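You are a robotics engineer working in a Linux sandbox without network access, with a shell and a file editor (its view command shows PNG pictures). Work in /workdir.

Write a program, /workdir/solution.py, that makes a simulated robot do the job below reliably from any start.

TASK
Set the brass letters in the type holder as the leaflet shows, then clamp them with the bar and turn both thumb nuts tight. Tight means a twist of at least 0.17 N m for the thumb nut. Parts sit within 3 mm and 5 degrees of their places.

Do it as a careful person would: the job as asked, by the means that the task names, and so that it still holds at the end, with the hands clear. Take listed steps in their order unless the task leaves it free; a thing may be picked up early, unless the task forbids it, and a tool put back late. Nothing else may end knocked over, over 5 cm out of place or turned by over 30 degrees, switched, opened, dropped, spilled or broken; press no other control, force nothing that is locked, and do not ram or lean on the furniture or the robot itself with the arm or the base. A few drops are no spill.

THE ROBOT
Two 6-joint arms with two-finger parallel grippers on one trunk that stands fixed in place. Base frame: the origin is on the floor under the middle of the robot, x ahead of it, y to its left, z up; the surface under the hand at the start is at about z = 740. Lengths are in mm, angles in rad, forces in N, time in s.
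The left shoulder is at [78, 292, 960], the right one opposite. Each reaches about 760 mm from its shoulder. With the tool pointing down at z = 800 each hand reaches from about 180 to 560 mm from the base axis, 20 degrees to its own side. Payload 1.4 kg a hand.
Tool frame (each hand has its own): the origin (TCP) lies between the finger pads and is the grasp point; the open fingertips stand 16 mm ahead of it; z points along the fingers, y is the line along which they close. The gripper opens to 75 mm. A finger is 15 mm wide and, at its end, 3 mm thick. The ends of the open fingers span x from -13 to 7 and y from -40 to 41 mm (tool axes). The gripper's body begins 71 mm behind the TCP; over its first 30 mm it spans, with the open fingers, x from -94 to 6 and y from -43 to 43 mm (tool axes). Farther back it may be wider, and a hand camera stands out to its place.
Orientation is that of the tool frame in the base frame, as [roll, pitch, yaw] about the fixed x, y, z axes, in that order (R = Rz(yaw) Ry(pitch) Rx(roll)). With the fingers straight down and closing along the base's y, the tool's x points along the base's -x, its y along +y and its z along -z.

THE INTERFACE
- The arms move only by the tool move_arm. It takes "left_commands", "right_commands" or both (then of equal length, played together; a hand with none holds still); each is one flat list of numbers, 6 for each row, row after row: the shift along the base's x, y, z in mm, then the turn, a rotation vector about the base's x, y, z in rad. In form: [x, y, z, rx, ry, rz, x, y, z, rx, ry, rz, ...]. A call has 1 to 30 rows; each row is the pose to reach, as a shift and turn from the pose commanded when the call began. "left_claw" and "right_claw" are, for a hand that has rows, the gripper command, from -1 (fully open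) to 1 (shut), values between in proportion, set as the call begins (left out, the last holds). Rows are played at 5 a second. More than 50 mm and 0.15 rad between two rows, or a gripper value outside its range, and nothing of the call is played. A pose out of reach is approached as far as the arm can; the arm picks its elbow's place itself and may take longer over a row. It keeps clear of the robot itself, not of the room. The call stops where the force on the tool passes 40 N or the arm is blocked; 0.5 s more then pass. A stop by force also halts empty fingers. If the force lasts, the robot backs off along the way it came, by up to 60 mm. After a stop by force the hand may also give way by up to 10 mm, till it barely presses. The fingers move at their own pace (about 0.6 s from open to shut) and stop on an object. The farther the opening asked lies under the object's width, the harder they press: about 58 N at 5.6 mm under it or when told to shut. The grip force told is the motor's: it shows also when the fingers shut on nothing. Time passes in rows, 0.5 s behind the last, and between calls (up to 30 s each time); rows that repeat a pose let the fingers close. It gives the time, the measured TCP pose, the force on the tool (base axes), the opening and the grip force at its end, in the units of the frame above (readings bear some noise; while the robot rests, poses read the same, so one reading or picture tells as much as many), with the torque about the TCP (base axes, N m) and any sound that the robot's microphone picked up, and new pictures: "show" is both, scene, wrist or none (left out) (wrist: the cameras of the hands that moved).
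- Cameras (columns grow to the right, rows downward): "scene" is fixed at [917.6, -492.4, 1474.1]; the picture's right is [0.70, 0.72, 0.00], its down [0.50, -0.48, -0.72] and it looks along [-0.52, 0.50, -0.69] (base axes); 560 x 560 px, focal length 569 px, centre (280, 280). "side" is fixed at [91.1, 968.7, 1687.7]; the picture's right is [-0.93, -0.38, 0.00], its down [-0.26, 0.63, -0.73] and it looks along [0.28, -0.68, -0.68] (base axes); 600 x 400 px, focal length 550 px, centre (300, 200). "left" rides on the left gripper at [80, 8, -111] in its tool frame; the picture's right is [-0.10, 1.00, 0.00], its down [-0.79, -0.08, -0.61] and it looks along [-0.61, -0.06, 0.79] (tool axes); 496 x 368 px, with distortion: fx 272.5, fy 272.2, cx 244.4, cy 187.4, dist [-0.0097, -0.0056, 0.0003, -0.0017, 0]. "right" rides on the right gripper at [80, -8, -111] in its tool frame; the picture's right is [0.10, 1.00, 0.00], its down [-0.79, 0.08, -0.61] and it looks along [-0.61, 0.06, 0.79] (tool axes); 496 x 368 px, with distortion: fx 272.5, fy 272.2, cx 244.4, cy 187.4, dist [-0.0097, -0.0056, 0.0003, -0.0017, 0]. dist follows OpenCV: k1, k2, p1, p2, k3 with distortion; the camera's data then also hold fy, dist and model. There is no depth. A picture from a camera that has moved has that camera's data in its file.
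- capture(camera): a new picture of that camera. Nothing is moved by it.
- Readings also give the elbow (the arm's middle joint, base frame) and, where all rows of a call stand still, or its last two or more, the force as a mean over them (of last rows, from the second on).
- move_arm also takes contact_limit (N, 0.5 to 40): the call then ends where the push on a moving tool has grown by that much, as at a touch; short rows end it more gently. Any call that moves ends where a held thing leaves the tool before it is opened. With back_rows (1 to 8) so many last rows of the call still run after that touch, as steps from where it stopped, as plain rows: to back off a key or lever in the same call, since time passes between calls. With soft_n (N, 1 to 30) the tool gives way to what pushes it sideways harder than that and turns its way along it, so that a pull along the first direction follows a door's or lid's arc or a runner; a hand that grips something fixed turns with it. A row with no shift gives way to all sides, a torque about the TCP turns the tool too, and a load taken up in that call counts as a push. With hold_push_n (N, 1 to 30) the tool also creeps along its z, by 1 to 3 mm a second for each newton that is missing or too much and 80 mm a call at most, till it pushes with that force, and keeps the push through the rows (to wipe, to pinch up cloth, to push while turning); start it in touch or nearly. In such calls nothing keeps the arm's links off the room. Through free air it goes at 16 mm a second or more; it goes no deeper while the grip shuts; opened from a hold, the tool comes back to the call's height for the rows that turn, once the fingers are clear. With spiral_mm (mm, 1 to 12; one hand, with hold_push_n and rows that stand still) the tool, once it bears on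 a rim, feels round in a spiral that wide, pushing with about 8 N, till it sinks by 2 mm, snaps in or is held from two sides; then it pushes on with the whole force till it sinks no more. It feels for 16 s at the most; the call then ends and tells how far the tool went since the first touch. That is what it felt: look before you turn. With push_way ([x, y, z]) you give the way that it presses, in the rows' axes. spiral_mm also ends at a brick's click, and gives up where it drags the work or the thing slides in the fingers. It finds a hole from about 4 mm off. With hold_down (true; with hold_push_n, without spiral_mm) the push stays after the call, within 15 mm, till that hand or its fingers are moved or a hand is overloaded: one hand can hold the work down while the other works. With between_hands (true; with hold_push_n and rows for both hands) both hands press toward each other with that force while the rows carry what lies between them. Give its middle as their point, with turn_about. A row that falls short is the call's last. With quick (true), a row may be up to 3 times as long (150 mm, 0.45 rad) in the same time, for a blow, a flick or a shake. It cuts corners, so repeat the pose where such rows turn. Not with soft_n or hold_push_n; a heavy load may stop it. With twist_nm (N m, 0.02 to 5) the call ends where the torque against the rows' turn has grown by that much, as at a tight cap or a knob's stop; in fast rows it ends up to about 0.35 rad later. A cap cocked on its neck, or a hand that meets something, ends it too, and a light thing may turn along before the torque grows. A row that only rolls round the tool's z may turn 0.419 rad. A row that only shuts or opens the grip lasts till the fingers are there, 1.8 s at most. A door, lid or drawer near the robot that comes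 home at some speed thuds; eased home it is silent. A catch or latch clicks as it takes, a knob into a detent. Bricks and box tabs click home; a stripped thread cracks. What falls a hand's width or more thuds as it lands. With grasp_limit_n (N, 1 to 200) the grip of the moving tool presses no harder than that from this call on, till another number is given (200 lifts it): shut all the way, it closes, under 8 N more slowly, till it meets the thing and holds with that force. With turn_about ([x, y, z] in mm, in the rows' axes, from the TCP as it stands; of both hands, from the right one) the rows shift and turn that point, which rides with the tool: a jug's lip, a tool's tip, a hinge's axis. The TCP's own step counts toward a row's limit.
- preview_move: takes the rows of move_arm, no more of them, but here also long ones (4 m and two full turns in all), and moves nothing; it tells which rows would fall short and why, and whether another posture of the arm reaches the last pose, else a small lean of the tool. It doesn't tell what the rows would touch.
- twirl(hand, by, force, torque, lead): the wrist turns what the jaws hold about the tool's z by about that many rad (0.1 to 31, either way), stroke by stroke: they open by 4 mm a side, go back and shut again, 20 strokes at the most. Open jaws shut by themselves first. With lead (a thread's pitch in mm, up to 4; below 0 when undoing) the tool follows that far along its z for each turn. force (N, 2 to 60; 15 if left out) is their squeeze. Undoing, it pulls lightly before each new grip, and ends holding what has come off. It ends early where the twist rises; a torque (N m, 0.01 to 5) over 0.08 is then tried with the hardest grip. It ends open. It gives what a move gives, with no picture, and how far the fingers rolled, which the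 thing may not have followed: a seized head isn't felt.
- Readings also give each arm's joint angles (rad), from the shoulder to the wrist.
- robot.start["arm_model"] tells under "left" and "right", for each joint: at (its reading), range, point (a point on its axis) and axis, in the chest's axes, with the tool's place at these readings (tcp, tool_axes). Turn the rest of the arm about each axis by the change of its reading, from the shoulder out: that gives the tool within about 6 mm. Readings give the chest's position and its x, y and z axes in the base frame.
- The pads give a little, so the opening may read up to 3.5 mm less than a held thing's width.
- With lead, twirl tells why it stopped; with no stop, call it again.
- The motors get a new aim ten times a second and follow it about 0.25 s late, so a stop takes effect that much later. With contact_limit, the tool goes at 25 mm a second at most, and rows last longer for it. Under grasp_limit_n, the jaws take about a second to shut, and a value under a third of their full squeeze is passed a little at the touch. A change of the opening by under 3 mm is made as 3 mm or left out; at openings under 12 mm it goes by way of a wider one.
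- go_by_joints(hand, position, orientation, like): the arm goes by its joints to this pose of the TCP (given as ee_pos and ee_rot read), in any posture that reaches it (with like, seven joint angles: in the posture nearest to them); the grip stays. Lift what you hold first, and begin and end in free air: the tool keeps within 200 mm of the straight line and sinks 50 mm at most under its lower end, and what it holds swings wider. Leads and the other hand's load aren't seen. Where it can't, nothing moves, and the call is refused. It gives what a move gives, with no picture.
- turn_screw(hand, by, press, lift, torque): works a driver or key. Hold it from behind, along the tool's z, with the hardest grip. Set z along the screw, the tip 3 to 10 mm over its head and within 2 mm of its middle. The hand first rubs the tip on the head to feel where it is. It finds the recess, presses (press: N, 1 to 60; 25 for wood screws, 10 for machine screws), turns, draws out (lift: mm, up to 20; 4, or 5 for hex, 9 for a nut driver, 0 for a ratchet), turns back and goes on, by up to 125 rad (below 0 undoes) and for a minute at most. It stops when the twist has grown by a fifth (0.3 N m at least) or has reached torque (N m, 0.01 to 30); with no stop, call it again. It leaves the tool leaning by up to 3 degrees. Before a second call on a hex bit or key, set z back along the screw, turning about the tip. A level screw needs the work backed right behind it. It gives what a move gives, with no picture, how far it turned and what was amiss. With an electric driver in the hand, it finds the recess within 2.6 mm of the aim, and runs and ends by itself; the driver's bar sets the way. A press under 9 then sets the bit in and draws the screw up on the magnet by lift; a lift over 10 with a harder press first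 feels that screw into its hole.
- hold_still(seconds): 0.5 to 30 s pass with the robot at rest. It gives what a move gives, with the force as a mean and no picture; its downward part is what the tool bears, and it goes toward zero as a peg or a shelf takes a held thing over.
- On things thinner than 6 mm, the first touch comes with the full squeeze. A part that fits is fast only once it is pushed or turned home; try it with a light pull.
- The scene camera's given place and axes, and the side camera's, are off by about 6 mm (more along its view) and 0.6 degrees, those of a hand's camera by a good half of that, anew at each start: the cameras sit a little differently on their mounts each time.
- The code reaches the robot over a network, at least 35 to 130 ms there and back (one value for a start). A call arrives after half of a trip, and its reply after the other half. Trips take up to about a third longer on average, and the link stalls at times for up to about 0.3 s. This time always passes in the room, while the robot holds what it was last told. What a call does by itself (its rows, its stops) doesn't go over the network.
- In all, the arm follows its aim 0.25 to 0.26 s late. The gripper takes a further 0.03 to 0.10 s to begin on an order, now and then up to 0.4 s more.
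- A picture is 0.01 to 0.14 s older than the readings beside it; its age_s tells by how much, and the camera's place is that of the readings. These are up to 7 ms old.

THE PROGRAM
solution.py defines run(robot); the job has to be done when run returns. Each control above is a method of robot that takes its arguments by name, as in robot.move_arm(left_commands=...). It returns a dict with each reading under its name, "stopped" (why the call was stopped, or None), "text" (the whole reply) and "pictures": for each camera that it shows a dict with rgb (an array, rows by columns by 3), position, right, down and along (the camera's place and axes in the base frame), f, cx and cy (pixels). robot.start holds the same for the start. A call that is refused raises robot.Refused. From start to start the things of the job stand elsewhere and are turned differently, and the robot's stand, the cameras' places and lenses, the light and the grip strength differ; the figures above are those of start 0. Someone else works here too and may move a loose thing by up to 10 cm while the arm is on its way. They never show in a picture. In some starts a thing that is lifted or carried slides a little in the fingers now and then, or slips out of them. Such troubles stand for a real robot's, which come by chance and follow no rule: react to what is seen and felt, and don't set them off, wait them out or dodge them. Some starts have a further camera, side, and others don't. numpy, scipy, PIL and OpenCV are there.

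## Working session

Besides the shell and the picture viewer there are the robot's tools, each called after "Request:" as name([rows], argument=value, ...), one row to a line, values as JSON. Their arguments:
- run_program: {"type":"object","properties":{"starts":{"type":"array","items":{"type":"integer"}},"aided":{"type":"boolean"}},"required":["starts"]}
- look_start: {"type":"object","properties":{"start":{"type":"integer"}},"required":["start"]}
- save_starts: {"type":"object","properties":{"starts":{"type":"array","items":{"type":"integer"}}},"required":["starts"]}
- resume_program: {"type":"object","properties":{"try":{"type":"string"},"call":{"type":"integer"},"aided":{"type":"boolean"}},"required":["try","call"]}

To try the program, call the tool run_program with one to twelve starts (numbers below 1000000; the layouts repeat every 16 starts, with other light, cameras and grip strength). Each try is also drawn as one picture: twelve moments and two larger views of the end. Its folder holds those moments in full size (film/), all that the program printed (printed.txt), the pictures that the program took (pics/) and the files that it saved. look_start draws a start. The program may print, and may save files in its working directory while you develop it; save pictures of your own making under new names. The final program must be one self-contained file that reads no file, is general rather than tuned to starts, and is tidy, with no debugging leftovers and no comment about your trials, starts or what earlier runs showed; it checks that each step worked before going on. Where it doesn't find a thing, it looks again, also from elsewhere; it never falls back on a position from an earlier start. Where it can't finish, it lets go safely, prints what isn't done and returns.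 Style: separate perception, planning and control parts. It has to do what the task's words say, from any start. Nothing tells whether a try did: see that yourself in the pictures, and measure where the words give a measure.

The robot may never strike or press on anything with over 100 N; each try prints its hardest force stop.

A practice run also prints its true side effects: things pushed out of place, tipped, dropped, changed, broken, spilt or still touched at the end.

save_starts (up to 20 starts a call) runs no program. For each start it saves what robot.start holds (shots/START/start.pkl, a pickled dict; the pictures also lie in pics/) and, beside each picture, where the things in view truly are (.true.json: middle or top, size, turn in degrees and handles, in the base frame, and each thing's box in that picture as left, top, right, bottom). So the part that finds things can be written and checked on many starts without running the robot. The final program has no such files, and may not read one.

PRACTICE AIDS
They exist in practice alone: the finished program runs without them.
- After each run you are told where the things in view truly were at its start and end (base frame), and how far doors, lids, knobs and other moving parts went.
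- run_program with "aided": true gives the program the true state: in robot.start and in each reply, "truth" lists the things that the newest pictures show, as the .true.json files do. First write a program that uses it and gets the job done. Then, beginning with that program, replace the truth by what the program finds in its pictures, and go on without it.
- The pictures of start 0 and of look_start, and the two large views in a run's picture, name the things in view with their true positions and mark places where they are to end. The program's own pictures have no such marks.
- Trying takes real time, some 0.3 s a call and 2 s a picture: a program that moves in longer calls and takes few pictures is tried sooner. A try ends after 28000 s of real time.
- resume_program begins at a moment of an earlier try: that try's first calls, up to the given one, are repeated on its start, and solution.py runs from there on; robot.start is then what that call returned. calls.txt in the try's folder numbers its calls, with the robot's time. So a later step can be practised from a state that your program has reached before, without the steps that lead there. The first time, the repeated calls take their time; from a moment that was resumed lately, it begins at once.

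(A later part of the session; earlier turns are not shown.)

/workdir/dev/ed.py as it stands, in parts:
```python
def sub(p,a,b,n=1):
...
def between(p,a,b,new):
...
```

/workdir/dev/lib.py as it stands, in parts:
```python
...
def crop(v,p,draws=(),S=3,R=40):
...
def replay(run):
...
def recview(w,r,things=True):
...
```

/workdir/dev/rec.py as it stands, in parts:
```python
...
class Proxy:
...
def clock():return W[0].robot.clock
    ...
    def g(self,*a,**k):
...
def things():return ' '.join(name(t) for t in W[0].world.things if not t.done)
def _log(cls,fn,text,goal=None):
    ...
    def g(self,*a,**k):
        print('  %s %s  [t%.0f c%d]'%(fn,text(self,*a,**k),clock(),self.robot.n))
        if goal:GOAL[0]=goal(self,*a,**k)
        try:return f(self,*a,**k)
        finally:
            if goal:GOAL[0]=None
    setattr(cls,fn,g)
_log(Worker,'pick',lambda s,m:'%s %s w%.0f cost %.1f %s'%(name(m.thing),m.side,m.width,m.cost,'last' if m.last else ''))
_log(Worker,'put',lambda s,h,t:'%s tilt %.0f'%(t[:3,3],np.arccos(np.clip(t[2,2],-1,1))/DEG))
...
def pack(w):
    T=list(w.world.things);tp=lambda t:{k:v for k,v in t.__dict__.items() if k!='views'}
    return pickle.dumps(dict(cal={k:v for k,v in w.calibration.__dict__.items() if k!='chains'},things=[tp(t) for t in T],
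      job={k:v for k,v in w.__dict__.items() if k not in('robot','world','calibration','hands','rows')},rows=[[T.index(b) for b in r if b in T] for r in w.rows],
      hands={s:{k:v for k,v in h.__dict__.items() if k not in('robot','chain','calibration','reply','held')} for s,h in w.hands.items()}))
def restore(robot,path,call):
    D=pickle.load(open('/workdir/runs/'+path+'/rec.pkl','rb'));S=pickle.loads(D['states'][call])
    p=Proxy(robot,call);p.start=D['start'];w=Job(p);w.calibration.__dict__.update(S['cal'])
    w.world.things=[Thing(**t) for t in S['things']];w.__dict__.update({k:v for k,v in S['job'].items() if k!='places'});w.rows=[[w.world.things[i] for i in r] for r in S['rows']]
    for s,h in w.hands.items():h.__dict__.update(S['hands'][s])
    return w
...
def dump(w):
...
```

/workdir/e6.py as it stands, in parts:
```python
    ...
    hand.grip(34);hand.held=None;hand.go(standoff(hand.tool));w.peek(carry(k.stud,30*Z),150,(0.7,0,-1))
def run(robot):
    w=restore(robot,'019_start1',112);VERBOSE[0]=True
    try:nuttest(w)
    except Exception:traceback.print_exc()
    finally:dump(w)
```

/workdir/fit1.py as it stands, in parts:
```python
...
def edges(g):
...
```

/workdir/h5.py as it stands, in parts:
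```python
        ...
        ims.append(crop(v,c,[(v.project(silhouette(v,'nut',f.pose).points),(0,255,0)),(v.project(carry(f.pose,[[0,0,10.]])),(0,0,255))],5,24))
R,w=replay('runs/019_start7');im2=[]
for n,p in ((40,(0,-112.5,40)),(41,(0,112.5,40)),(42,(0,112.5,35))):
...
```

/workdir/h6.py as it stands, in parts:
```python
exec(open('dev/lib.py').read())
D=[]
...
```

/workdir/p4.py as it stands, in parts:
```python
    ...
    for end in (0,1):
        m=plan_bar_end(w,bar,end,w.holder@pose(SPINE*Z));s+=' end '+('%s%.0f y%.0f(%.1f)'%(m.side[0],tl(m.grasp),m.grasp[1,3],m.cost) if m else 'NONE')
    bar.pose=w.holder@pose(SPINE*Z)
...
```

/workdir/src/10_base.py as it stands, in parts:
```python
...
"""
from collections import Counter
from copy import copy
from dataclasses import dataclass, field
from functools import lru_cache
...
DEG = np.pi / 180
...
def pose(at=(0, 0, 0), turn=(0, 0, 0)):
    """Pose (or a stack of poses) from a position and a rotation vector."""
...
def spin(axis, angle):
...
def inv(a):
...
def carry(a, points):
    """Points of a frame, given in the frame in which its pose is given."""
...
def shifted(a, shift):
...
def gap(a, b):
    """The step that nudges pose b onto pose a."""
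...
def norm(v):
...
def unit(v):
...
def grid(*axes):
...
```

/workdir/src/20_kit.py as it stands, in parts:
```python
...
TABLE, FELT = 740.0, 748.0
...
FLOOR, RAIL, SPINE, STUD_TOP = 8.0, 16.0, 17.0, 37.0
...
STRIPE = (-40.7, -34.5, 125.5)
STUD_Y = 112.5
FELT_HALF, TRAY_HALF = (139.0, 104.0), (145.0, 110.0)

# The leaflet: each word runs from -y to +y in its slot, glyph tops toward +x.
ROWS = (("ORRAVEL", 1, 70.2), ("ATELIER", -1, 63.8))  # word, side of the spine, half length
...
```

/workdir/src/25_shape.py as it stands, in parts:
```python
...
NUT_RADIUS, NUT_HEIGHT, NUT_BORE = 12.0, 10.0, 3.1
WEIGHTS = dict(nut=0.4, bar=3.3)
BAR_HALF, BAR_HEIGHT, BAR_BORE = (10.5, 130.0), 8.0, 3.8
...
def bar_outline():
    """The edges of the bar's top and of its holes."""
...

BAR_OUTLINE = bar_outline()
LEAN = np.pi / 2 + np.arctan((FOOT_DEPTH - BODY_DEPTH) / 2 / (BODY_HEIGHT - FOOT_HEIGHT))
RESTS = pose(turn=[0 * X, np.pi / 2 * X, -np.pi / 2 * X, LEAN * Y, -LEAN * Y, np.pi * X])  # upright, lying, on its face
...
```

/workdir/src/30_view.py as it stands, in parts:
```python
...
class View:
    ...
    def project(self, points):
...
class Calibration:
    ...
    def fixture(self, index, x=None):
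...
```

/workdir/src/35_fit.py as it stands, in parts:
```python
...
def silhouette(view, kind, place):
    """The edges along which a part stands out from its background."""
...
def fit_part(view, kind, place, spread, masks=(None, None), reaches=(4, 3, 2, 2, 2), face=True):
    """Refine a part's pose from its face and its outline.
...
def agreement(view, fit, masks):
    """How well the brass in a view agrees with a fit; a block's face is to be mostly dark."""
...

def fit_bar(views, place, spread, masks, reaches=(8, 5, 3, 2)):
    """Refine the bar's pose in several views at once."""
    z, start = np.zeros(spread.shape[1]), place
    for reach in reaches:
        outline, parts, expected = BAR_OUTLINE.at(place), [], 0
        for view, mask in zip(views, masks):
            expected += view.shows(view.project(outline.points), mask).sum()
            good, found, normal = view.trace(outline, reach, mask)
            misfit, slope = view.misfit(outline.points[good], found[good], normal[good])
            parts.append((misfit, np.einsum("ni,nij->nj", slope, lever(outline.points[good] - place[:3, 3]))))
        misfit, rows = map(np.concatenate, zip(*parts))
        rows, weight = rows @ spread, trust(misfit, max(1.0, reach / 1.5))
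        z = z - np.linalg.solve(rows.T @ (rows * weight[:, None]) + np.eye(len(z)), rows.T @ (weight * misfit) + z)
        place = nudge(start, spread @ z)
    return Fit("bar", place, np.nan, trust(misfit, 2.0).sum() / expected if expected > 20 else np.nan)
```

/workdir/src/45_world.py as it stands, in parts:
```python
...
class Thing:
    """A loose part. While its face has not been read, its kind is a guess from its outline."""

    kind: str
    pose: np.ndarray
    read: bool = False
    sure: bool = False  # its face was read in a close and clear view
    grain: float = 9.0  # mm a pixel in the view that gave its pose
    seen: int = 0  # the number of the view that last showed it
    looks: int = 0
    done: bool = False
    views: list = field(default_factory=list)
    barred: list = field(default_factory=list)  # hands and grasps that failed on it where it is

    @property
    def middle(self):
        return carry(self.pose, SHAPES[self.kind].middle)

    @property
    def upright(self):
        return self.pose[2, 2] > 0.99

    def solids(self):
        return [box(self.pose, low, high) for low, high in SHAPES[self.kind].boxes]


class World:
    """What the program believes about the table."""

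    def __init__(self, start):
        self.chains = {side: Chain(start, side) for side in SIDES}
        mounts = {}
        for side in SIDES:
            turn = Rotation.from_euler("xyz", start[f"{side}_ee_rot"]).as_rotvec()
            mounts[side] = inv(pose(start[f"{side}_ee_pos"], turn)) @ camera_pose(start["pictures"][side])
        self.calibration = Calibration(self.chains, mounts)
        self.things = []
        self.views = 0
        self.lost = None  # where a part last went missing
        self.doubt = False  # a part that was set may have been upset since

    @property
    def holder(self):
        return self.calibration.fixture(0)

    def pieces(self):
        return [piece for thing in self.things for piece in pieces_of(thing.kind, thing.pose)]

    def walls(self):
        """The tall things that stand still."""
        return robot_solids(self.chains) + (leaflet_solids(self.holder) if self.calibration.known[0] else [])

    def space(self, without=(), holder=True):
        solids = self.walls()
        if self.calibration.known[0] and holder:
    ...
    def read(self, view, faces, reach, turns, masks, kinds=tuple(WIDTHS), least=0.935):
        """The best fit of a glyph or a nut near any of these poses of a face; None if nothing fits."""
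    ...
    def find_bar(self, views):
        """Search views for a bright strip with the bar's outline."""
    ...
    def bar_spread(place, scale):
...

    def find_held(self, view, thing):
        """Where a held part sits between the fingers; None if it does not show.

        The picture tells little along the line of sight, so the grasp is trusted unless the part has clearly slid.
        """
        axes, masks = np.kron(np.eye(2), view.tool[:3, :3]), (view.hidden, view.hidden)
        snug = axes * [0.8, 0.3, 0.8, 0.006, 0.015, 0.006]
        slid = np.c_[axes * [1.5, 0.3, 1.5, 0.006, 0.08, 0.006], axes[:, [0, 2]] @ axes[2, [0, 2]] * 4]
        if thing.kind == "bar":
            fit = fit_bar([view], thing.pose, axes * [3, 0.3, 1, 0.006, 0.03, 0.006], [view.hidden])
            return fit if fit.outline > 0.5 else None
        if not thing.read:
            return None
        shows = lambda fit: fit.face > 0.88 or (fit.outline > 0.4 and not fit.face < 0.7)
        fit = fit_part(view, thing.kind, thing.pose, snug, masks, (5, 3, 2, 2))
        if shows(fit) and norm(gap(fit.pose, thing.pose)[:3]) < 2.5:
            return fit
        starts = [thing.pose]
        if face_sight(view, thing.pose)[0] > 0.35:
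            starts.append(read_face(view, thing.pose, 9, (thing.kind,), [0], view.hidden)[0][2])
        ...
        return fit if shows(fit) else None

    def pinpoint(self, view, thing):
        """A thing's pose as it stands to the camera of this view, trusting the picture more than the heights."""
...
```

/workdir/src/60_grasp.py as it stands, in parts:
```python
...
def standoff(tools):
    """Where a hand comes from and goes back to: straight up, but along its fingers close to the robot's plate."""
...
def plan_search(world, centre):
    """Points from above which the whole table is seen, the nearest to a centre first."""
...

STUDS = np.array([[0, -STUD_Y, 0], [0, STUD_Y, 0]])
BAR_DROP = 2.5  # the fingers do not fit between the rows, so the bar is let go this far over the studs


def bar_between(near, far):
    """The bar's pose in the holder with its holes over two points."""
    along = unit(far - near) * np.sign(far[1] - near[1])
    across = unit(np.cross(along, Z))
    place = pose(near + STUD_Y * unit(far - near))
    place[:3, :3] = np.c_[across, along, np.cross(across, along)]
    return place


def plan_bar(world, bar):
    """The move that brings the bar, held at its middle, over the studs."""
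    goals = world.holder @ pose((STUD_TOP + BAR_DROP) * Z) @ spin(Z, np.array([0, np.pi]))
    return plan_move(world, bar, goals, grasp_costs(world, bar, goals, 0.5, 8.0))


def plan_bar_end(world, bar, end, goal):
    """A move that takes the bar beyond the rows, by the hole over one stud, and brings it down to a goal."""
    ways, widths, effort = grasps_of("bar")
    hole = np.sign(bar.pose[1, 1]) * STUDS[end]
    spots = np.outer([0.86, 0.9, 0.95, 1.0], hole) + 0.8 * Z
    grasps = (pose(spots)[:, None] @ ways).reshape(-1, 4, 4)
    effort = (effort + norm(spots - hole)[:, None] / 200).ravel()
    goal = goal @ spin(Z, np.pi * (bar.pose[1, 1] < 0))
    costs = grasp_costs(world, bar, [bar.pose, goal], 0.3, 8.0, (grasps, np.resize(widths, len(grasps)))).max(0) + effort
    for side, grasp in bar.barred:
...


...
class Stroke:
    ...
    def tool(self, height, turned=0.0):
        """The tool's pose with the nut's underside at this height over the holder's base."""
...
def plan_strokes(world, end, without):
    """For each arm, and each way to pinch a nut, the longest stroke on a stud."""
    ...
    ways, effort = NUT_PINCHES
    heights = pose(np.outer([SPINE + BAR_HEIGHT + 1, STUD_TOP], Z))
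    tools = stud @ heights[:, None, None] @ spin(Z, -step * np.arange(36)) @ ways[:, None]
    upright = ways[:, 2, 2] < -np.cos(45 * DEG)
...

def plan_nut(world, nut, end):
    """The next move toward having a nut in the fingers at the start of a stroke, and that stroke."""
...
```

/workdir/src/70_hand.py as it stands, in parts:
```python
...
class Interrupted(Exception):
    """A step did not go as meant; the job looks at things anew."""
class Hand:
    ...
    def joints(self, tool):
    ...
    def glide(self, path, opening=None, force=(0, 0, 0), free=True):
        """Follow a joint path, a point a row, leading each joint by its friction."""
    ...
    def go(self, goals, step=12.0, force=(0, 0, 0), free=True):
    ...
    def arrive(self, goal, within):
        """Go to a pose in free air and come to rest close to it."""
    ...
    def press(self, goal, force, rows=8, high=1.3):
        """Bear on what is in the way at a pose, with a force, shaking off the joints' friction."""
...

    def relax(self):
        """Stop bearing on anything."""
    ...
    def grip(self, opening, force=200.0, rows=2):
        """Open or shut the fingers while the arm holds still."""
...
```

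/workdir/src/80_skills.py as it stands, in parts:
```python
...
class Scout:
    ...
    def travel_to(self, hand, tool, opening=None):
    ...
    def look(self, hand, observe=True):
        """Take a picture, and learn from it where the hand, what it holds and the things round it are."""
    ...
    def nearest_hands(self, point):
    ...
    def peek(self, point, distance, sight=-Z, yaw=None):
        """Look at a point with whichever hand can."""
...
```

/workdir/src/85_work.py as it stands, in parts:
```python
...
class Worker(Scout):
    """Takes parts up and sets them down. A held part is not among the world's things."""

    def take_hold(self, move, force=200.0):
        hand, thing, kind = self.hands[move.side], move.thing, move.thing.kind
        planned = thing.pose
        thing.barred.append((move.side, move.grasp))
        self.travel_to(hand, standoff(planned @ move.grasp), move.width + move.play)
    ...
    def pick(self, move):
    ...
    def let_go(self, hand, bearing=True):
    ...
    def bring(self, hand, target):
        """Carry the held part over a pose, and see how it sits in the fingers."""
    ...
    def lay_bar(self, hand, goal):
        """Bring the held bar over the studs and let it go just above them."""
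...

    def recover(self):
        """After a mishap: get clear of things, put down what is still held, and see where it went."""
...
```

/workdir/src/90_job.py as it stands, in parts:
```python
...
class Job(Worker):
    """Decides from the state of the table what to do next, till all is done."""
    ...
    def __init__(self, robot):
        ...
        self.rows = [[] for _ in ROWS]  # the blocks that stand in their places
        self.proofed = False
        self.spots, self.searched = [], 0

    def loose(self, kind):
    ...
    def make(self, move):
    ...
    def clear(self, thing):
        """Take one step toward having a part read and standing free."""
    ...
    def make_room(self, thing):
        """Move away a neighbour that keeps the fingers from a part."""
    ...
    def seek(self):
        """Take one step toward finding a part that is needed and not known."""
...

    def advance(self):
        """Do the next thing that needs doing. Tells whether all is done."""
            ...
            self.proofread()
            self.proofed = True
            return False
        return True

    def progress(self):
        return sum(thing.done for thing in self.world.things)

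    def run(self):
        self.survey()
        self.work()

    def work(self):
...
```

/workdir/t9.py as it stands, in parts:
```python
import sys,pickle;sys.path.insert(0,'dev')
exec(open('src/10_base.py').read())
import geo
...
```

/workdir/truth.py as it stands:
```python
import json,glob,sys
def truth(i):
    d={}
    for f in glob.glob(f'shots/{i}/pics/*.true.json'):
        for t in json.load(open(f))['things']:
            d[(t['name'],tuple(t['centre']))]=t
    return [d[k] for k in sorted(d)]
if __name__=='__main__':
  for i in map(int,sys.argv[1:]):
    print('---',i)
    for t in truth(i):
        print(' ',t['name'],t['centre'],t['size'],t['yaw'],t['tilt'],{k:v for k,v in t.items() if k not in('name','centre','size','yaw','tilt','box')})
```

```bash
cd /workdir && head -32 runs/021_start1/printed.txt | cut -c1-190; python vr.py 021_start1 1,2,3,4,6,8,10,12 4 2.4 170,60,150,150
```

```text
nut(460,-357,753) right True -249.99999999999997 180.0
  pick nut(460,-357,753) right w24 cost 1.3 last  [t188 c112]
     look #0 r t193 n43 jump [-1.   0.7 -0.2]
     look #1 r t204 n138 jump [-0.  -0.2  0.8] held [ 0.3 -0.1  0.4 -0.   0.1  0.1] f0.91 o0.79
     look #2 r t209 n109 jump [-1.   0.5 -0.4] held [-0.1 -0.3 -0.1 -0.1 -0.1  0.1] f0.95 o0.69
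    hover    t209 p[  -0.8 -111.7   42.5] yaw 35.1 F[ 0.6 -0.5 -1.1] M[-0.03, 0.02, -0.03] lag[ 0.5 -0.1  0.9] [ 0.  -0.3 -0.1] op23.3 g57 
CALL 126
    near     t216 p[   0.6 -111.9   41. ] yaw 35.0 F[-0.6  0.2 -0.8] M[-0.01, 0.02, 0.02] lag[ 0.1 -0.4  0.1] [-0.1 -0.1 -0. ] op23.3 g57 
    down     t218 p[  -0.3 -111.8   37.2] yaw 35.2 F[-0.4 -0.8  0.1] M[-0.02, 0.02, -0.01] lag[-0.7 -0.8 -3.4] [-0.1  0.1 -0.1] op23.3 g57 
    press    t221 p[   0.6 -112.6   34. ] yaw 35.1 F[ 0.3 -0.8  0.4] M[-0.02, 0.21, -0.01] lag[-3.1 -0.1 -2. ] [-0.   0.6 -0.1] op23.3 g57 
     look #3 r t221 n100 jump [ 0.7 -0.9 -0.2] held [ 0.   0.1 -0.2 -0.   0.2  0.2] f0.96 o0.70
    turn0    t225 p[  -1.8 -112.8   33.7] yaw -54.5 F[-1.3 -0.4 -0.4] M[-0.1, -0.02, 0.07] lag[ 1.   0.4 -2.6] [ 0.4 -0.2 -0.5] op23.3 g57 
    turn0    t229 p[  -0.2 -110.8   33.2] yaw -144.3 F[-0.6  0.7  1. ] M[0.02, -0.22, 0.05] lag[-1.8 -3.  -2.3] [-0.5  0.5 -0.8] op23.3 g57 
allow a turn about the tool's z of: [0.524, -3.665] chest position: [-0.1, 0.0, 960.0] chest axes: [[1.0, 0.0, 0.0], [0.0, 1.0, 0.0], [0.0, 0.0, 1.0]]
     look #4 r t232 n129 jump [-0.  -0.3  0.6] held [ 0.1 -0.1  0.1 -0.   0.6  0. ] f0.75 o0.66
    grip     t240 p[   1.2 -113.1   33.6] yaw 34.4 F[ 0.1 -0.4 -0.3] M[-0.02, 0.0, 0.01] lag[-0.6 -0.1  0.5] [-0.3 -0.1  0.4] op23.7 g16 
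    turn1    t244 p[  -0.  -113.4   33.2] yaw -54.5 F[-1.4 -0.6 -0.1] M[-0.06, -0.03, 0.05] lag[-0.7  0.9 -2.5] [-0.   0.3 -0.5] op23.7 g16 
    turn1    t248 p[  -0.1 -112.3   32.8] yaw -144.4 F[-0.4  1.3 -0.3] M[0.0, -0.14, 0.06] lag[-2.  -1.5 -2.3] [-0.4  0.5 -0.6] op23.7 g17 
     look #5 r t250 n124 jump [-0.  0. -0.] held [0.2 0.  0.5 0.  0.6 0. ] f0.74 o0.46
    grip     t257 p[   1.2 -113.2   33.7] yaw 34.4 F[ 0.3  0.2 -0.3] M[-0.03, 0.04, 0.04] lag[-0.6 -0.2 -0.5] [-0.2  0.   0.3] op23.7 g17 
    turn2    t261 p[  -0.  -112.6   33.1] yaw -54.5 F[-1.  -0.4 -0.7] M[-0.04, 0.04, 0.01] lag[-0.9  0.1 -2.7] [-0.1  0.2 -0.6] op23.7 g16 
    turn2    t265 p[  -0.  -112.2   32.6] yaw -144.5 F[-0.4 -0.4  0.1] M[0.0, -0.11, 0.04] lag[-2.  -1.4 -2.4] [-0.4  0.6 -0.6] op23.7 g17 
     look #6 r t267 n124 jump [ 0.  -0.2  0.1] held [ 0.8 -0.   0.8  0.   0.4  0. ] f0.78 o0.55
    grip     t275 p[   1.  -113.8   31.5] yaw 34.4 F[-0.4 -0.8 -0.4] M[0.01, 0.01, 0.0] lag[-0.2 -0.2  0.8] [-0.2 -0.   0.3] op23.7 g16 
    turn3    t279 p[  -0.6 -113.1   31.2] yaw -54.6 F[ 0.1 -0.7 -0.2] M[-0.02, -0.01, 0.07] lag[-1.1  0.3 -3.8] [-0.   0.3 -0.5] op23.7 g17 
    turn3    t283 p[  -0.3 -111.8   30.7] yaw -144.6 F[-0.3 -1.2  1.4] M[-0.01, -0.06, 0.05] lag[-2.  -1.2 -3.5] [-0.2  0.5 -0.5] op23.7 g17 
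     look #7 r t285 n124 jump [ 0.5 -0.4 -0.1] held [-0.   0.  -0.1  0.   0.3 -0. ] f0.82 o0.67
    grip     t293 p[   1.7 -114.1   30.3] yaw 34.4 F[ 0.5  0.6 -1.1] M[0.02, -0.01, 0.0] lag[-0.8  0.1  0.2] [-0.1  0.2  0.3] op23.7 g17 
    turn4    t297 p[  -0.1 -112.9   29.8] yaw -54.7 F[-0.3 -1.6  0.5] M[-0.01, 0.03, 0.01] lag[-1.5  0.1 -3.5] [ 0.1  0.5 -0.4] op23.7 g17 
    turn4    t301 p[   0.2 -112.    29.3] yaw -144.5 F[-0.6 -1.4  0.9] M[0.02, -0.07, 0.06] lag[-2.4 -1.1 -3.1] [-0.   0.8 -0.7] op23.7 g17 
     look #8 r t303 n125 jump [-0.1 -0.2  0.2] held [-0.2  0.1 -0.2  0.   0.2  0. ] f0.83 o0.64
    grip     t311 p[   1.2 -113.7   29.1] yaw 34.5 F[ 0.5 -0.3 -0.3] M[-0.04, 0.03, -0.03] lag[-0.6 -0.1  0.3] [ 0.  -0.   0.2] op23.7 g17 
```

View /tmp/a.png

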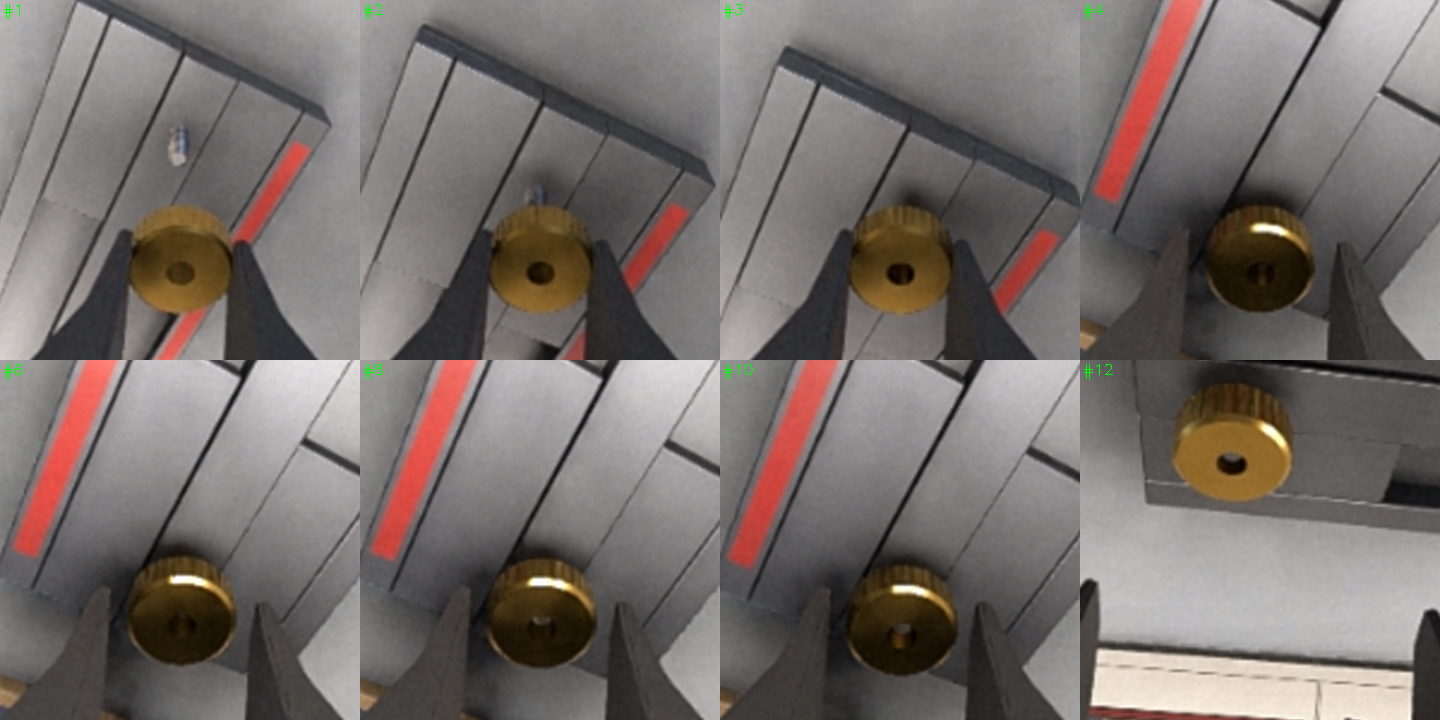

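```bash
cd /workdir && cat > h8.py <<'E'
exec(open('dev/lib.py').read())
R,w=replay('runs/021_start1');ims=[]
for n in range(3,13):
    r=dict(R[n],held=None);v=recview(w,r,False);m=(v.hidden,v.hidden);out=[]
    for h in (22,26,30,34,38):
        p=w.holder@pose((0,-STUD_Y,h))
        f=fit_part(v,'nut',p,np.diag([.5,.5,5,0,0,0.]),m,(5,3,2,2),False);out.append((agreement(v,f,m),f))
    a,f=max(out,key=lambda e:e[0]);g=fit_part(v,'nut',f.pose,np.diag([.5,.5,5,0,0,0.]),m,(2,2,2))
    print(n,(inv(w.holder)@f.pose)[:3,3],'%.2f %.2f'%(a,f.outline),(inv(w.holder)@g.pose)[:3,3],'%.2f'%g.face,np.array([e[0] for e in out]),np.array([e[1].pose[2,3]-740 for e in out]))
    ims.append(crop(v,f.pose[:3,3]+5*Z,[(v.project(silhouette(v,'nut',f.pose).points),(0,255,0))],4,36))
cv2.imwrite('/tmp/a.png',np.vstack([np.hstack(ims[:5]),np.hstack(ims[5:])]))
E
OMP_NUM_THREADS=1 python h8.py
```

```text
3 [   0.12 -112.58   32.46] 0.75 0.63 [   0.56 -112.41   32.13] 0.95 [0.5  0.69 0.71 0.75 0.64] [29.34 30.55 31.3  32.46 33.14]
4 [   0.19 -112.28   31.15] 0.71 0.61 [   0.17 -112.36   31.47] 0.69 [0.56 0.7  0.71 0.71 0.51] [29.14 30.77 31.15 31.32 33.9 ]
5 [   0.23 -112.26   30.94] 0.74 0.71 [   0.31 -112.37   31.33] 0.73 [0.66 0.67 0.74 0.74 0.44] [28.95 29.81 30.74 30.94 34.88]
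6 [   0.18 -112.24   30.12] 0.79 0.72 [   0.31 -112.27   30.41] 0.81 [0.69 0.79 0.79 0.78 0.58] [28.36 29.11 30.12 30.35 32.61]
7 [   0.13 -112.23   29.87] 0.75 0.68 [   0.15 -112.17   30.37] 0.79 [0.64 0.71 0.71 0.75 0.28] [27.77 28.66 29.6  29.87 37.46]
8 [   0.17 -112.24   29.25] 0.73 0.65 [   0.27 -112.19   29.76] 0.79 [0.69 0.71 0.73 0.7  0.47] [28.06 28.75 29.25 29.47 32.49]
9 [   0.27 -112.23   28.63] 0.72 0.63 [   0.27 -112.1    28.68] -0.79 [0.67 0.71 0.72 0.71 0.35] [27.34 28.16 28.63 28.91 34.78]
10 [   0.26 -112.29   28.19] 0.76 0.69 [   0.13 -112.22   28.4 ] -0.80 [0.63 0.76 0.75 0.72 0.45] [25.94 28.19 28.55 28.67 32.01]
11 [   0.31 -112.21   27.61] 0.75 0.69 [   0.21 -112.13   27.84] -0.82 [0.69 0.75 0.74 0.34 0.29] [26.55 27.61 27.91 34.06 37.98]
12 [  -0.14 -112.54   29.19] 0.69 0.58 [  -0.29 -111.96   29.26] 0.98 [0.53 0.69 0.69 0.45 0.23] [27.38 28.79 29.19 31.6  36.92]
```

View /tmp/a.png

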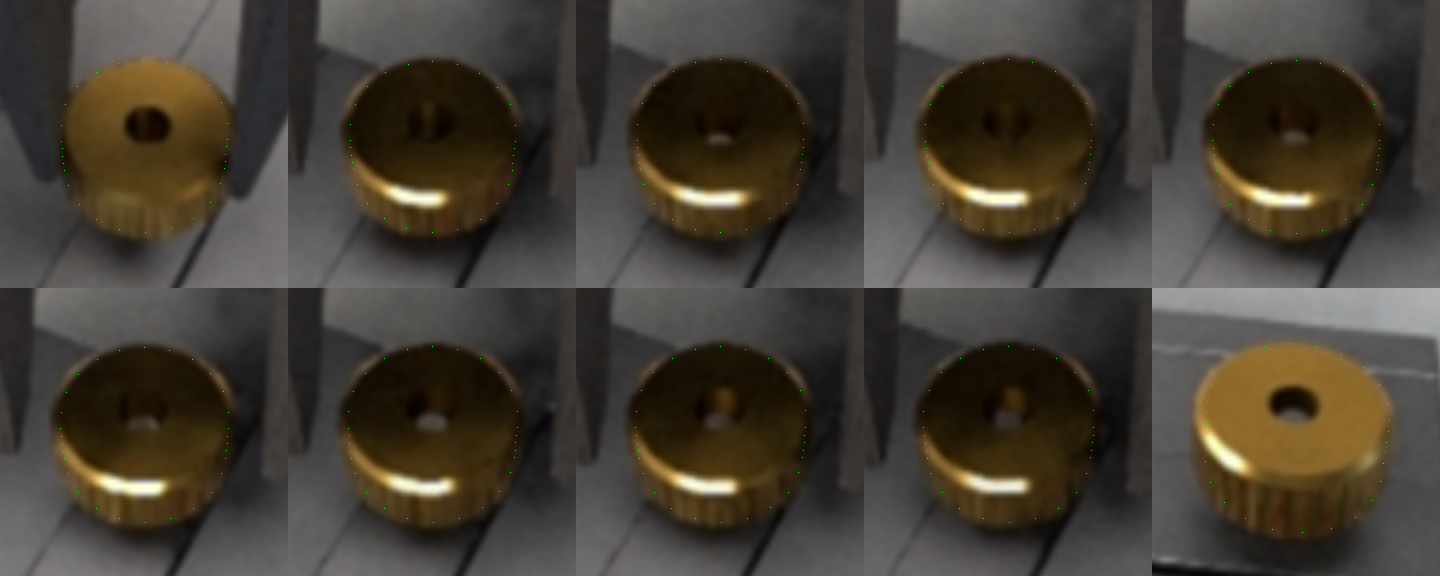

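```bash
cd /workdir && cat > /tmp/e.py <<'E'
import sys;sys.path.insert(0,'dev')
from ed import sub,between
S='src/25_shape.py';F='src/35_fit.py';W='src/45_world.py';G='src/60_grasp.py';K='src/85_work.py';J='src/90_job.py';H='src/70_hand.py'
sub('src/20_kit.py','STUD_Y = 112.5\n','''STUD_Y = 112.5
STUDS = np.array([[0, -STUD_Y, 0], [0, STUD_Y, 0]])
PITCH, THREAD_TOP = 1.0, 33.0  # a nut slips on a stud till its underside is at THREAD_TOP
''')
sub(S,'''BAR_OUTLINE = bar_outline()
''','''def bar_between(near, far):
    """The bar's pose in the holder with one hole at a point and the other toward a second."""
    along = unit(far - near) * np.sign(far[1] - near[1])
    across = unit(np.cross(along, Z))
    place = pose(near + STUD_Y * unit(far - near))
    place[:3, :3] = np.c_[across, along, np.cross(across, along)]
    return place


BAR_OUTLINE = bar_outline()
BAR_ENDS = BAR_OUTLINE[abs(BAR_OUTLINE.points[:, 1]) > ROWS[0][2] + 5]  # what the rows cannot hide
CLAMPED = SPINE + BAR_HEIGHT  # the height of a nut that is home
''')
between(G,'STUDS = np.array','BAR_DROP','')
between(G,'def bar_between','def plan_bar(','')
sub(G,'''def plan_bar_end(world, bar, end, goal):
    """A move that takes the bar beyond the rows, by the hole over one stud, and brings it down to a goal."""
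''','''def plan_bar_end(world, bar, end):
    """A move that takes the bar beyond the rows, by the hole over one stud, and brings it down."""
''')
sub(G,'''    hole = np.sign(bar.pose[1, 1]) * STUDS[end]
''','''    hole, goal = STUDS[end], world.holder @ pose(SPINE * Z)
''')
sub(G,'''    goal = goal @ spin(Z, np.pi * (bar.pose[1, 1] < 0))
''','')
sub(G,'[SPINE + BAR_HEIGHT + 1, STUD_TOP]','[CLAMPED + 1, STUD_TOP]')
sub(F,'def fit_bar(views, place, spread, masks, reaches=(8, 5, 3, 2)):','def fit_bar(views, place, spread, masks, reaches=(8, 5, 3, 2), edges=BAR_OUTLINE):')
sub(F,'outline, parts, expected = BAR_OUTLINE.at(place), [], 0','outline, parts, expected = edges.at(place), [], 0')
sub(W,'''        if thing.kind == "bar":
            return thing.pose
''','''        if thing.kind == "bar":
            spread = self.bar_spread(thing.pose, 0.7) * [1, 1, 0, 0, 0, 0.5]
            fit = fit_bar([view], thing.pose, spread, [view.hidden], (5, 3, 2), BAR_ENDS)
            return fit.pose if fit.outline > 0.6 else thing.pose
''')
sub(W,'''    def find_held(self, view, thing):''','''    def holes(self, bar):
        """Where the bar's holes are in the holder, the right one first."""
        holes = carry(inv(self.holder) @ bar.pose, STUDS)
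        return holes[np.argsort(holes[:, 1])]

    def fit_laid_bar(self, views, bar):
        """Fit the bar over the studs, each end on top of its stud or down it. Tells whether it is there."""
        fit_from = lambda holes, freedom: fit_bar(
            views, self.holder @ bar_between(*holes), self.bar_spread(self.holder, 1.0) * freedom,
            [view.hidden for view in views], edges=BAR_ENDS)
        fits = [fit_from(holes * (1, 1, 0) + np.outer(heights, Z), [1, 1, 1, 1, 0, 1])
                for heights in grid(*[(SPINE, STUD_TOP)] * 2) for holes in (STUDS, self.holes(bar))]
        best = max(fits, key=lambda fit: np.nan_to_num(fit.outline))
        if not best.outline > 0.6:
            return False
        holes = self.holes(best)
        for height in (SPINE, STUD_TOP):
            holes[abs(holes[:, 2] - height) < 3.5, 2] = height
        bar.pose = fit_from(holes, [1, 1, 0, 0, 0, 1]).pose
        return True

    def nut_height(self, view, end):
        """The height of the underside of a nut on a stud; None if the view shows no nut there."""
        masks, spread = (view.hidden, view.hidden), np.diag([0.5, 0.5, 5, 0, 0, 0])
        fits = [fit_part(view, "nut", self.holder @ pose(STUDS[end] + height * Z), spread, masks, (5, 3, 2, 2), False)
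                for height in np.arange(CLAMPED - 2, STUD_TOP + 2, 3)]
        fit = max(fits, key=lambda fit: agreement(view, fit, masks))
        return fit.pose[2, 3] - TABLE if agreement(view, fit, masks) > 0.5 else None

    def find_held(self, view, thing):''')
sub(H,'''    def relax(self):''','''    def twist(self):
        """The torque with which what the hand holds resists a clockwise turn."""
        return self.reply[f"{self.side}_ft_torque"][2]

    def relax(self):''')
sub(K,'''    def recover(self):''','''    def lower_bar_end(self, move, end):
        """Take one end of the bar that lies on the studs, feel its hole onto the stud and bring it down."""
        holder, other = self.world.holder, self.world.holes(move.thing)[1 - end]
        hand = self.take_hold(move, self.BAR_GRIP)
        far, rests = STUDS[1 - end] + other[2] * Z, -WEIGHTS["bar"] / 2 * Z  # half its weight lies on the far end
        at = lambda offset: holder @ bar_between(STUDS[end] + STUD_TOP * Z + offset, far) @ inv(hand.hold)
        height = lambda: self.world.holes(Thing("bar", hand.tool @ hand.hold))[end, 2]
        for offset in self.FEELING:
            hand.go(at(offset + 1.5 * Z), 2.0, rests, False)
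            hand.press(at(offset - 3 * Z), rests - 2 * Z, 12, 1.55)
            if height() < STUD_TOP - 4.5:
                hand.go(move.target @ inv(hand.hold), 3.0, rests - 2 * Z, False)
                hand.press(move.target @ inv(hand.hold), rests - 4 * Z, 12, 1.55)
                break
        self.let_go(hand)

    def turn(self, hand, stroke, height):
        """One clockwise stroke with a grip that slips before the thread is harmed. Gives the torque at its end."""
        hand.grip(0, self.NUT_GRIP)
        if abs(hand.opening - 2 * NUT_RADIUS) > 3.5:
            raise Interrupted("the nut is not between the fingers")
        turned = np.linspace(0, stroke.angle, int(stroke.angle / 0.135) + 2)[1:]
        hand.glide(hand.joints(stroke.tool(height - PITCH * turned / 2 / np.pi, turned)), force=-1.5 * Z, free=False)
        return hand.twist()

    def start_nut(self, hand, stroke, grasp):
        """Feel the held nut onto its stud and give it the first turn."""
        goal = stroke.tool(0.0) @ inv(grasp)
        at = lambda offset: shifted(goal, offset) @ inv(hand.hold)
        self.bring(hand, shifted(goal, STUD_TOP * Z))
        for offset in self.FEELING:
            hand.arrive(at(offset + (STUD_TOP + 5) * Z), 0.8)
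            if not self.look(hand, False).held and norm(offset):
                raise Interrupted("the nut does not show between the fingers")
            hand.go(at(offset + (STUD_TOP - 1) * Z), 2.0, -Z, False)
            hand.press(at(offset + THREAD_TOP * Z), -2 * Z, 12, 1.55)
            hand.press(at(THREAD_TOP * Z), 2.5 * hand.tool[:3, 1] - 2 * Z, 6)
            if norm(gap(hand.tool, at(0 * Z))[:2]) < 4:  # the stud holds it against a push from the side
                break
            hand.relax()
            hand.go(shifted(hand.tool, 7 * Z), 4.0, free=False)
        else:
            raise Interrupted("the nut does not go onto its stud")
        hand.press(at(THREAD_TOP * Z), -2 * Z, 6)
        self.turn(hand, replace(stroke, pinch=stroke.pinch @ inv(grasp) @ inv(hand.hold)), THREAD_TOP)
        self.let_go(hand)

    def run_down(self, stroke, end):
        """Turn the nut on a stud for a few strokes. Gives its height and the torque that it took."""
        hand, wide = self.hands[stroke.side], 2 * NUT_RADIUS + 11
        self.travel_to(hand, standoff(stroke.tool(THREAD_TOP)), wide)
        height = self.world.nut_height(self.look(hand, False), end)
        if height is None:
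            return None, 0.0
        height = np.clip(height, CLAMPED, STUD_TOP)
        hand.arrive(stroke.tool(height + 16), 2.0)
        hand.go(stroke.tool(height), 5.0)
        for count in range(int(6 * np.pi / stroke.angle)):
            if count:
                turned = np.linspace(stroke.angle, 0, int(stroke.angle / 0.135) + 2)[1:]
                hand.glide(hand.joints(stroke.tool(height, turned)))
            torque = self.turn(hand, stroke, height)
            height = max(height - PITCH * stroke.angle / 2 / np.pi, CLAMPED)
            hand.relax()
            hand.grip(wide)
            if torque > self.TIGHT:
                break
        hand.go(standoff(hand.tool))
        return self.world.nut_height(self.look(hand, False), end), torque

    def recover(self):''')
sub(K,'''A held part is not among the world's things."""
''','''A held part is not among the world's things."""

    BAR_GRIP, NUT_GRIP = 30.0, 20.0
    TIGHT = 0.32  # N m as read; the wrist's friction makes up to 0.12 of this
    FEELING = 1.8 * np.array([0 * X, X, -X, Y, -Y, X + Y, -X - Y, X - Y, Y - X])  # where a hole is felt for, in turn
''')
sub('src/10_base.py','from collections import Counter\n','')
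sub('src/10_base.py','import dataclass, field','import dataclass, field, replace')
sub(J,'''        self.proofed = False
        self.spots''','''        self.nuts = [None, None]  # the nuts on the studs
        self.tight = [False, False]
        self.proofed = False
        self.spots''')
sub(J,'''    def advance(self):''','''    @property
    def bar(self):
        return next((thing for thing in self.world.things if thing.kind == "bar"), None)

    def seek_bar(self):
        """Look for the bar, first where it was last seen, then all over the table."""
        centre = self.calibration.fixture(2)[:3, 3] if self.world.lost is None else self.world.lost
        views, self.world.lost = [], None
        for spot in plan_search(self.world, centre):
            views += filter(None, [self.peek(spot, 350)])
            if views and self.world.find_bar(views[-3:]):
                return

    def view_bar(self, bar):
        """Look at both ends of the bar on the holder. Tells whether it lies over the studs."""
        ends = sorted(carry(self.world.holder, 0.9 * STUDS + STUD_TOP * Z), key=lambda end: self.nearest_hands(end)[0].side not in self.out)
        views = [view for view in (self.peek(end, 170) for end in ends) if view]
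        return bool(views) and self.world.fit_laid_bar(views, bar)

    def set_bar(self):
        world, bar = self.world, self.bar
        over_studs = lambda reach: norm((world.holes(bar) - STUDS)[:, :2]).max() < reach
        if bar and over_studs(20) and not self.view_bar(bar):
            world.things.remove(bar)
            world.lost, bar = bar.middle, None
        if not bar:
            return self.seek_bar()
        if not over_studs(8):
            move = plan_bar(world, bar)
            if not move:
                return self.make_room(bar)
            self.pick(move)
            return self.lay_bar(self.hands[move.side], move.target)
        ends = [end for end, hole in enumerate(world.holes(bar)) if hole[2] > SPINE + 1]
        moves = [(move, end) for end in ends for move in [plan_bar_end(world, bar, end)] if move]
        if moves:
            self.lower_bar_end(*min(moves, key=lambda entry: entry[0].cost))
        elif not ends:
            bar.pose, bar.done, self.proofed = world.holder @ pose(SPINE * Z), True, False

    def set_nut(self, end):
        nuts = self.loose("nut")
        plans = [plan for plan in (plan_nut(self.world, nut, end) for nut in nuts if nut.upright) if plan[0]]
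        move, stroke = min(plans, key=lambda plan: plan[0].cost, default=(None, None))
        if move and move.last:
            self.pick(move)
            self.start_nut(self.hands[move.side], stroke, move.grasp)
            move.thing.pose, move.thing.done = stroke.stud @ pose(THREAD_TOP * Z), True
            self.nuts[end] = move.thing
        elif move:
            self.make(move)
        elif nuts:
            self.clear(nuts[self.mishaps % len(nuts)])
        else:
            self.seek()

    def tighten(self, end):
        nut = self.nuts[end]
        stroke = min(sum(plan_strokes(self.world, end, [nut]), []), key=lambda stroke: stroke.cost)
        height, torque = self.run_down(stroke, end)
        if height is None:
            view = self.peek(nut.middle, 170, (0.5, 0, -1))
            height = view and self.world.nut_height(view, end)
        if height is None:
            self.world.things.remove(nut)
            self.world.lost, self.nuts[end] = nut.middle, None
        else:
            nut.pose = stroke.stud @ pose(height * Z)
            self.tight[end] = torque > self.TIGHT and height < CLAMPED + 2.5

    def advance(self):''')
sub(J,'''            self.proofed = True
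            return False
        return True
''','''            self.proofed = True
        elif not (self.bar and self.bar.done):
            self.set_bar()
        elif not all(self.tight):
            end = self.tight.index(False)
            self.tighten(end) if self.nuts[end] else self.set_nut(end)
        else:
            return True
        return False
''')
sub(J,'return sum(thing.done for thing in self.world.things)','return sum(thing.done for thing in self.world.things) + sum(self.tight)')
D='dev/rec.py'
sub(D,"not in('robot','world','calibration','hands','rows')},","not in('robot','world','calibration','hands','rows','nuts')},nuts=[T.index(n) if n in T else None for n in w.nuts],")
sub(D,"    for s,h in w.hands.items():h.__dict__.update(S['hands'][s])","    w.nuts=[None if i is None else w.world.things[i] for i in S.get('nuts',[None,None])]\n    for s,h in w.hands.items():h.__dict__.update(S['hands'][s])")
sub(D,"_log(Worker,'pick',","_log(Worker,'take_hold',")
sub(D,"lambda s,m:'%s %s w%.0f","lambda s,m,*a:'%s %s w%.0f")
sub(D,"print('  %s %s  [t%.0f c%d]'%(fn,","print('  %s %s  [t%.0f c%d]'%(fn.replace('take_hold','pick'),")
open(D,'a').write('''
_log(Worker,'lay_bar',lambda s,h,g:'',lambda s,h,g:g)
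_log(Worker,'lower_bar_end',lambda s,m,e:e,lambda s,m,e:m.target)
_log(Worker,'start_nut',lambda s,h,k,g:'%s %.0f'%(k.side,k.angle/DEG),lambda s,h,k,g:k.tool(THREAD_TOP)@inv(g))
_log(Job,'seek_bar',lambda s:'')
_w=where
def where(hand):
    if hand.held.kind!='bar':return _w(hand)
    h=W[0].world.holes(Thing('bar',hand.tool@hand.hold))-STUDS;return '%s %s F%s'%(h[0],h[1],np.array(hand.reply[hand.side+'_force']))
def _after(cls,fn,text):
    f=getattr(cls,fn)
    def g(self,*a,**k):
        r=f(self,*a,**k);print('     %s %s'%(fn,text(self,r,*a)));return r
    setattr(cls,fn,g)
_after(World,'fit_laid_bar',lambda s,r,v,b:'%s %s'%(r,(s.holes(b)-STUDS).ravel()))
_after(World,'nut_height',lambda s,r,*a:r and '%.1f'%r)
_after(Worker,'turn',lambda s,r,h,k,z:'  h%.1f M%.2f lag %.1f F%s g%.0f %s t%.0f'%(z,r,gap(h.aim,h.chain.tool(h.q))[5]/DEG,np.array(h.reply[h.side+'_force']),h.reply[h.side+'_grip_force'],'SOUND '+h.reply['text'][:300] if 'sound' in h.reply['text'] or 'hear' in h.reply['text'] else '',clock()))
LIMIT=[3500]
_adv2=Job.advance
def _advance2(self):
    if clock()>LIMIT[0] or self.mishaps>14:raise SystemError('dev limit')
    return _adv2(self)
Job.advance=_advance2
''')
open('e6.py','w').write('''def run(robot):
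    w=restore(robot,'019_start7',147);VERBOSE[0]=True;w.places=[[],[]];LIMIT[0]=1200;Job.proofread=lambda s:setattr(s.world,'doubt',False)
    try:print(w.work())
    except Exception:traceback.print_exc()
    finally:dump(w)
''')
E
python /tmp/e.py && sed -i 's/plan_bar_end(w,bar,end,w.holder@pose(SPINE\*Z))/plan_bar_end(w,bar,end)/' p4.py && ./build.sh dev/rec.py e6.py && cat > h9.py <<'E'
exec(open('dev/lib.py').read())
R,w=replay('runs/019_start7')
V=[recview(w,R[n]) for n in (40,41)];b=[t for t in w.things if t.kind=='bar'][0];print(w.fit_laid_bar(V,b),w.holes(b)-STUDS)
print(w.pinpoint(V[0],b)[:3,3]-b.pose[:3,3])
R,w=replay('runs/021_start1');print([w.nut_height(recview(w,dict(R[n],held=None)),0) for n in (1,4,12)])
E
OMP_NUM_THREADS=1 python h9.py;  OMP_NUM_THREADS=1 python p4.py 8
```

```text
built; undefined: set()
True [[-0.92  1.52 37.  ]
 [-0.88  1.52 37.  ]]
[0.09 0.45 0.  ]
[None, np.float64(31.287915216250553), np.float64(29.146433283531678)]
8 [ 530 -155] bar r-10(1.6) end r-0 y-112(0.4) end r15 y111(0.7) | r-10 -270+180(0.7) nut r-0 180 last(1.4) | r-30 -270+130(1.3) nut r-20 120 last(1.6) 1s
```

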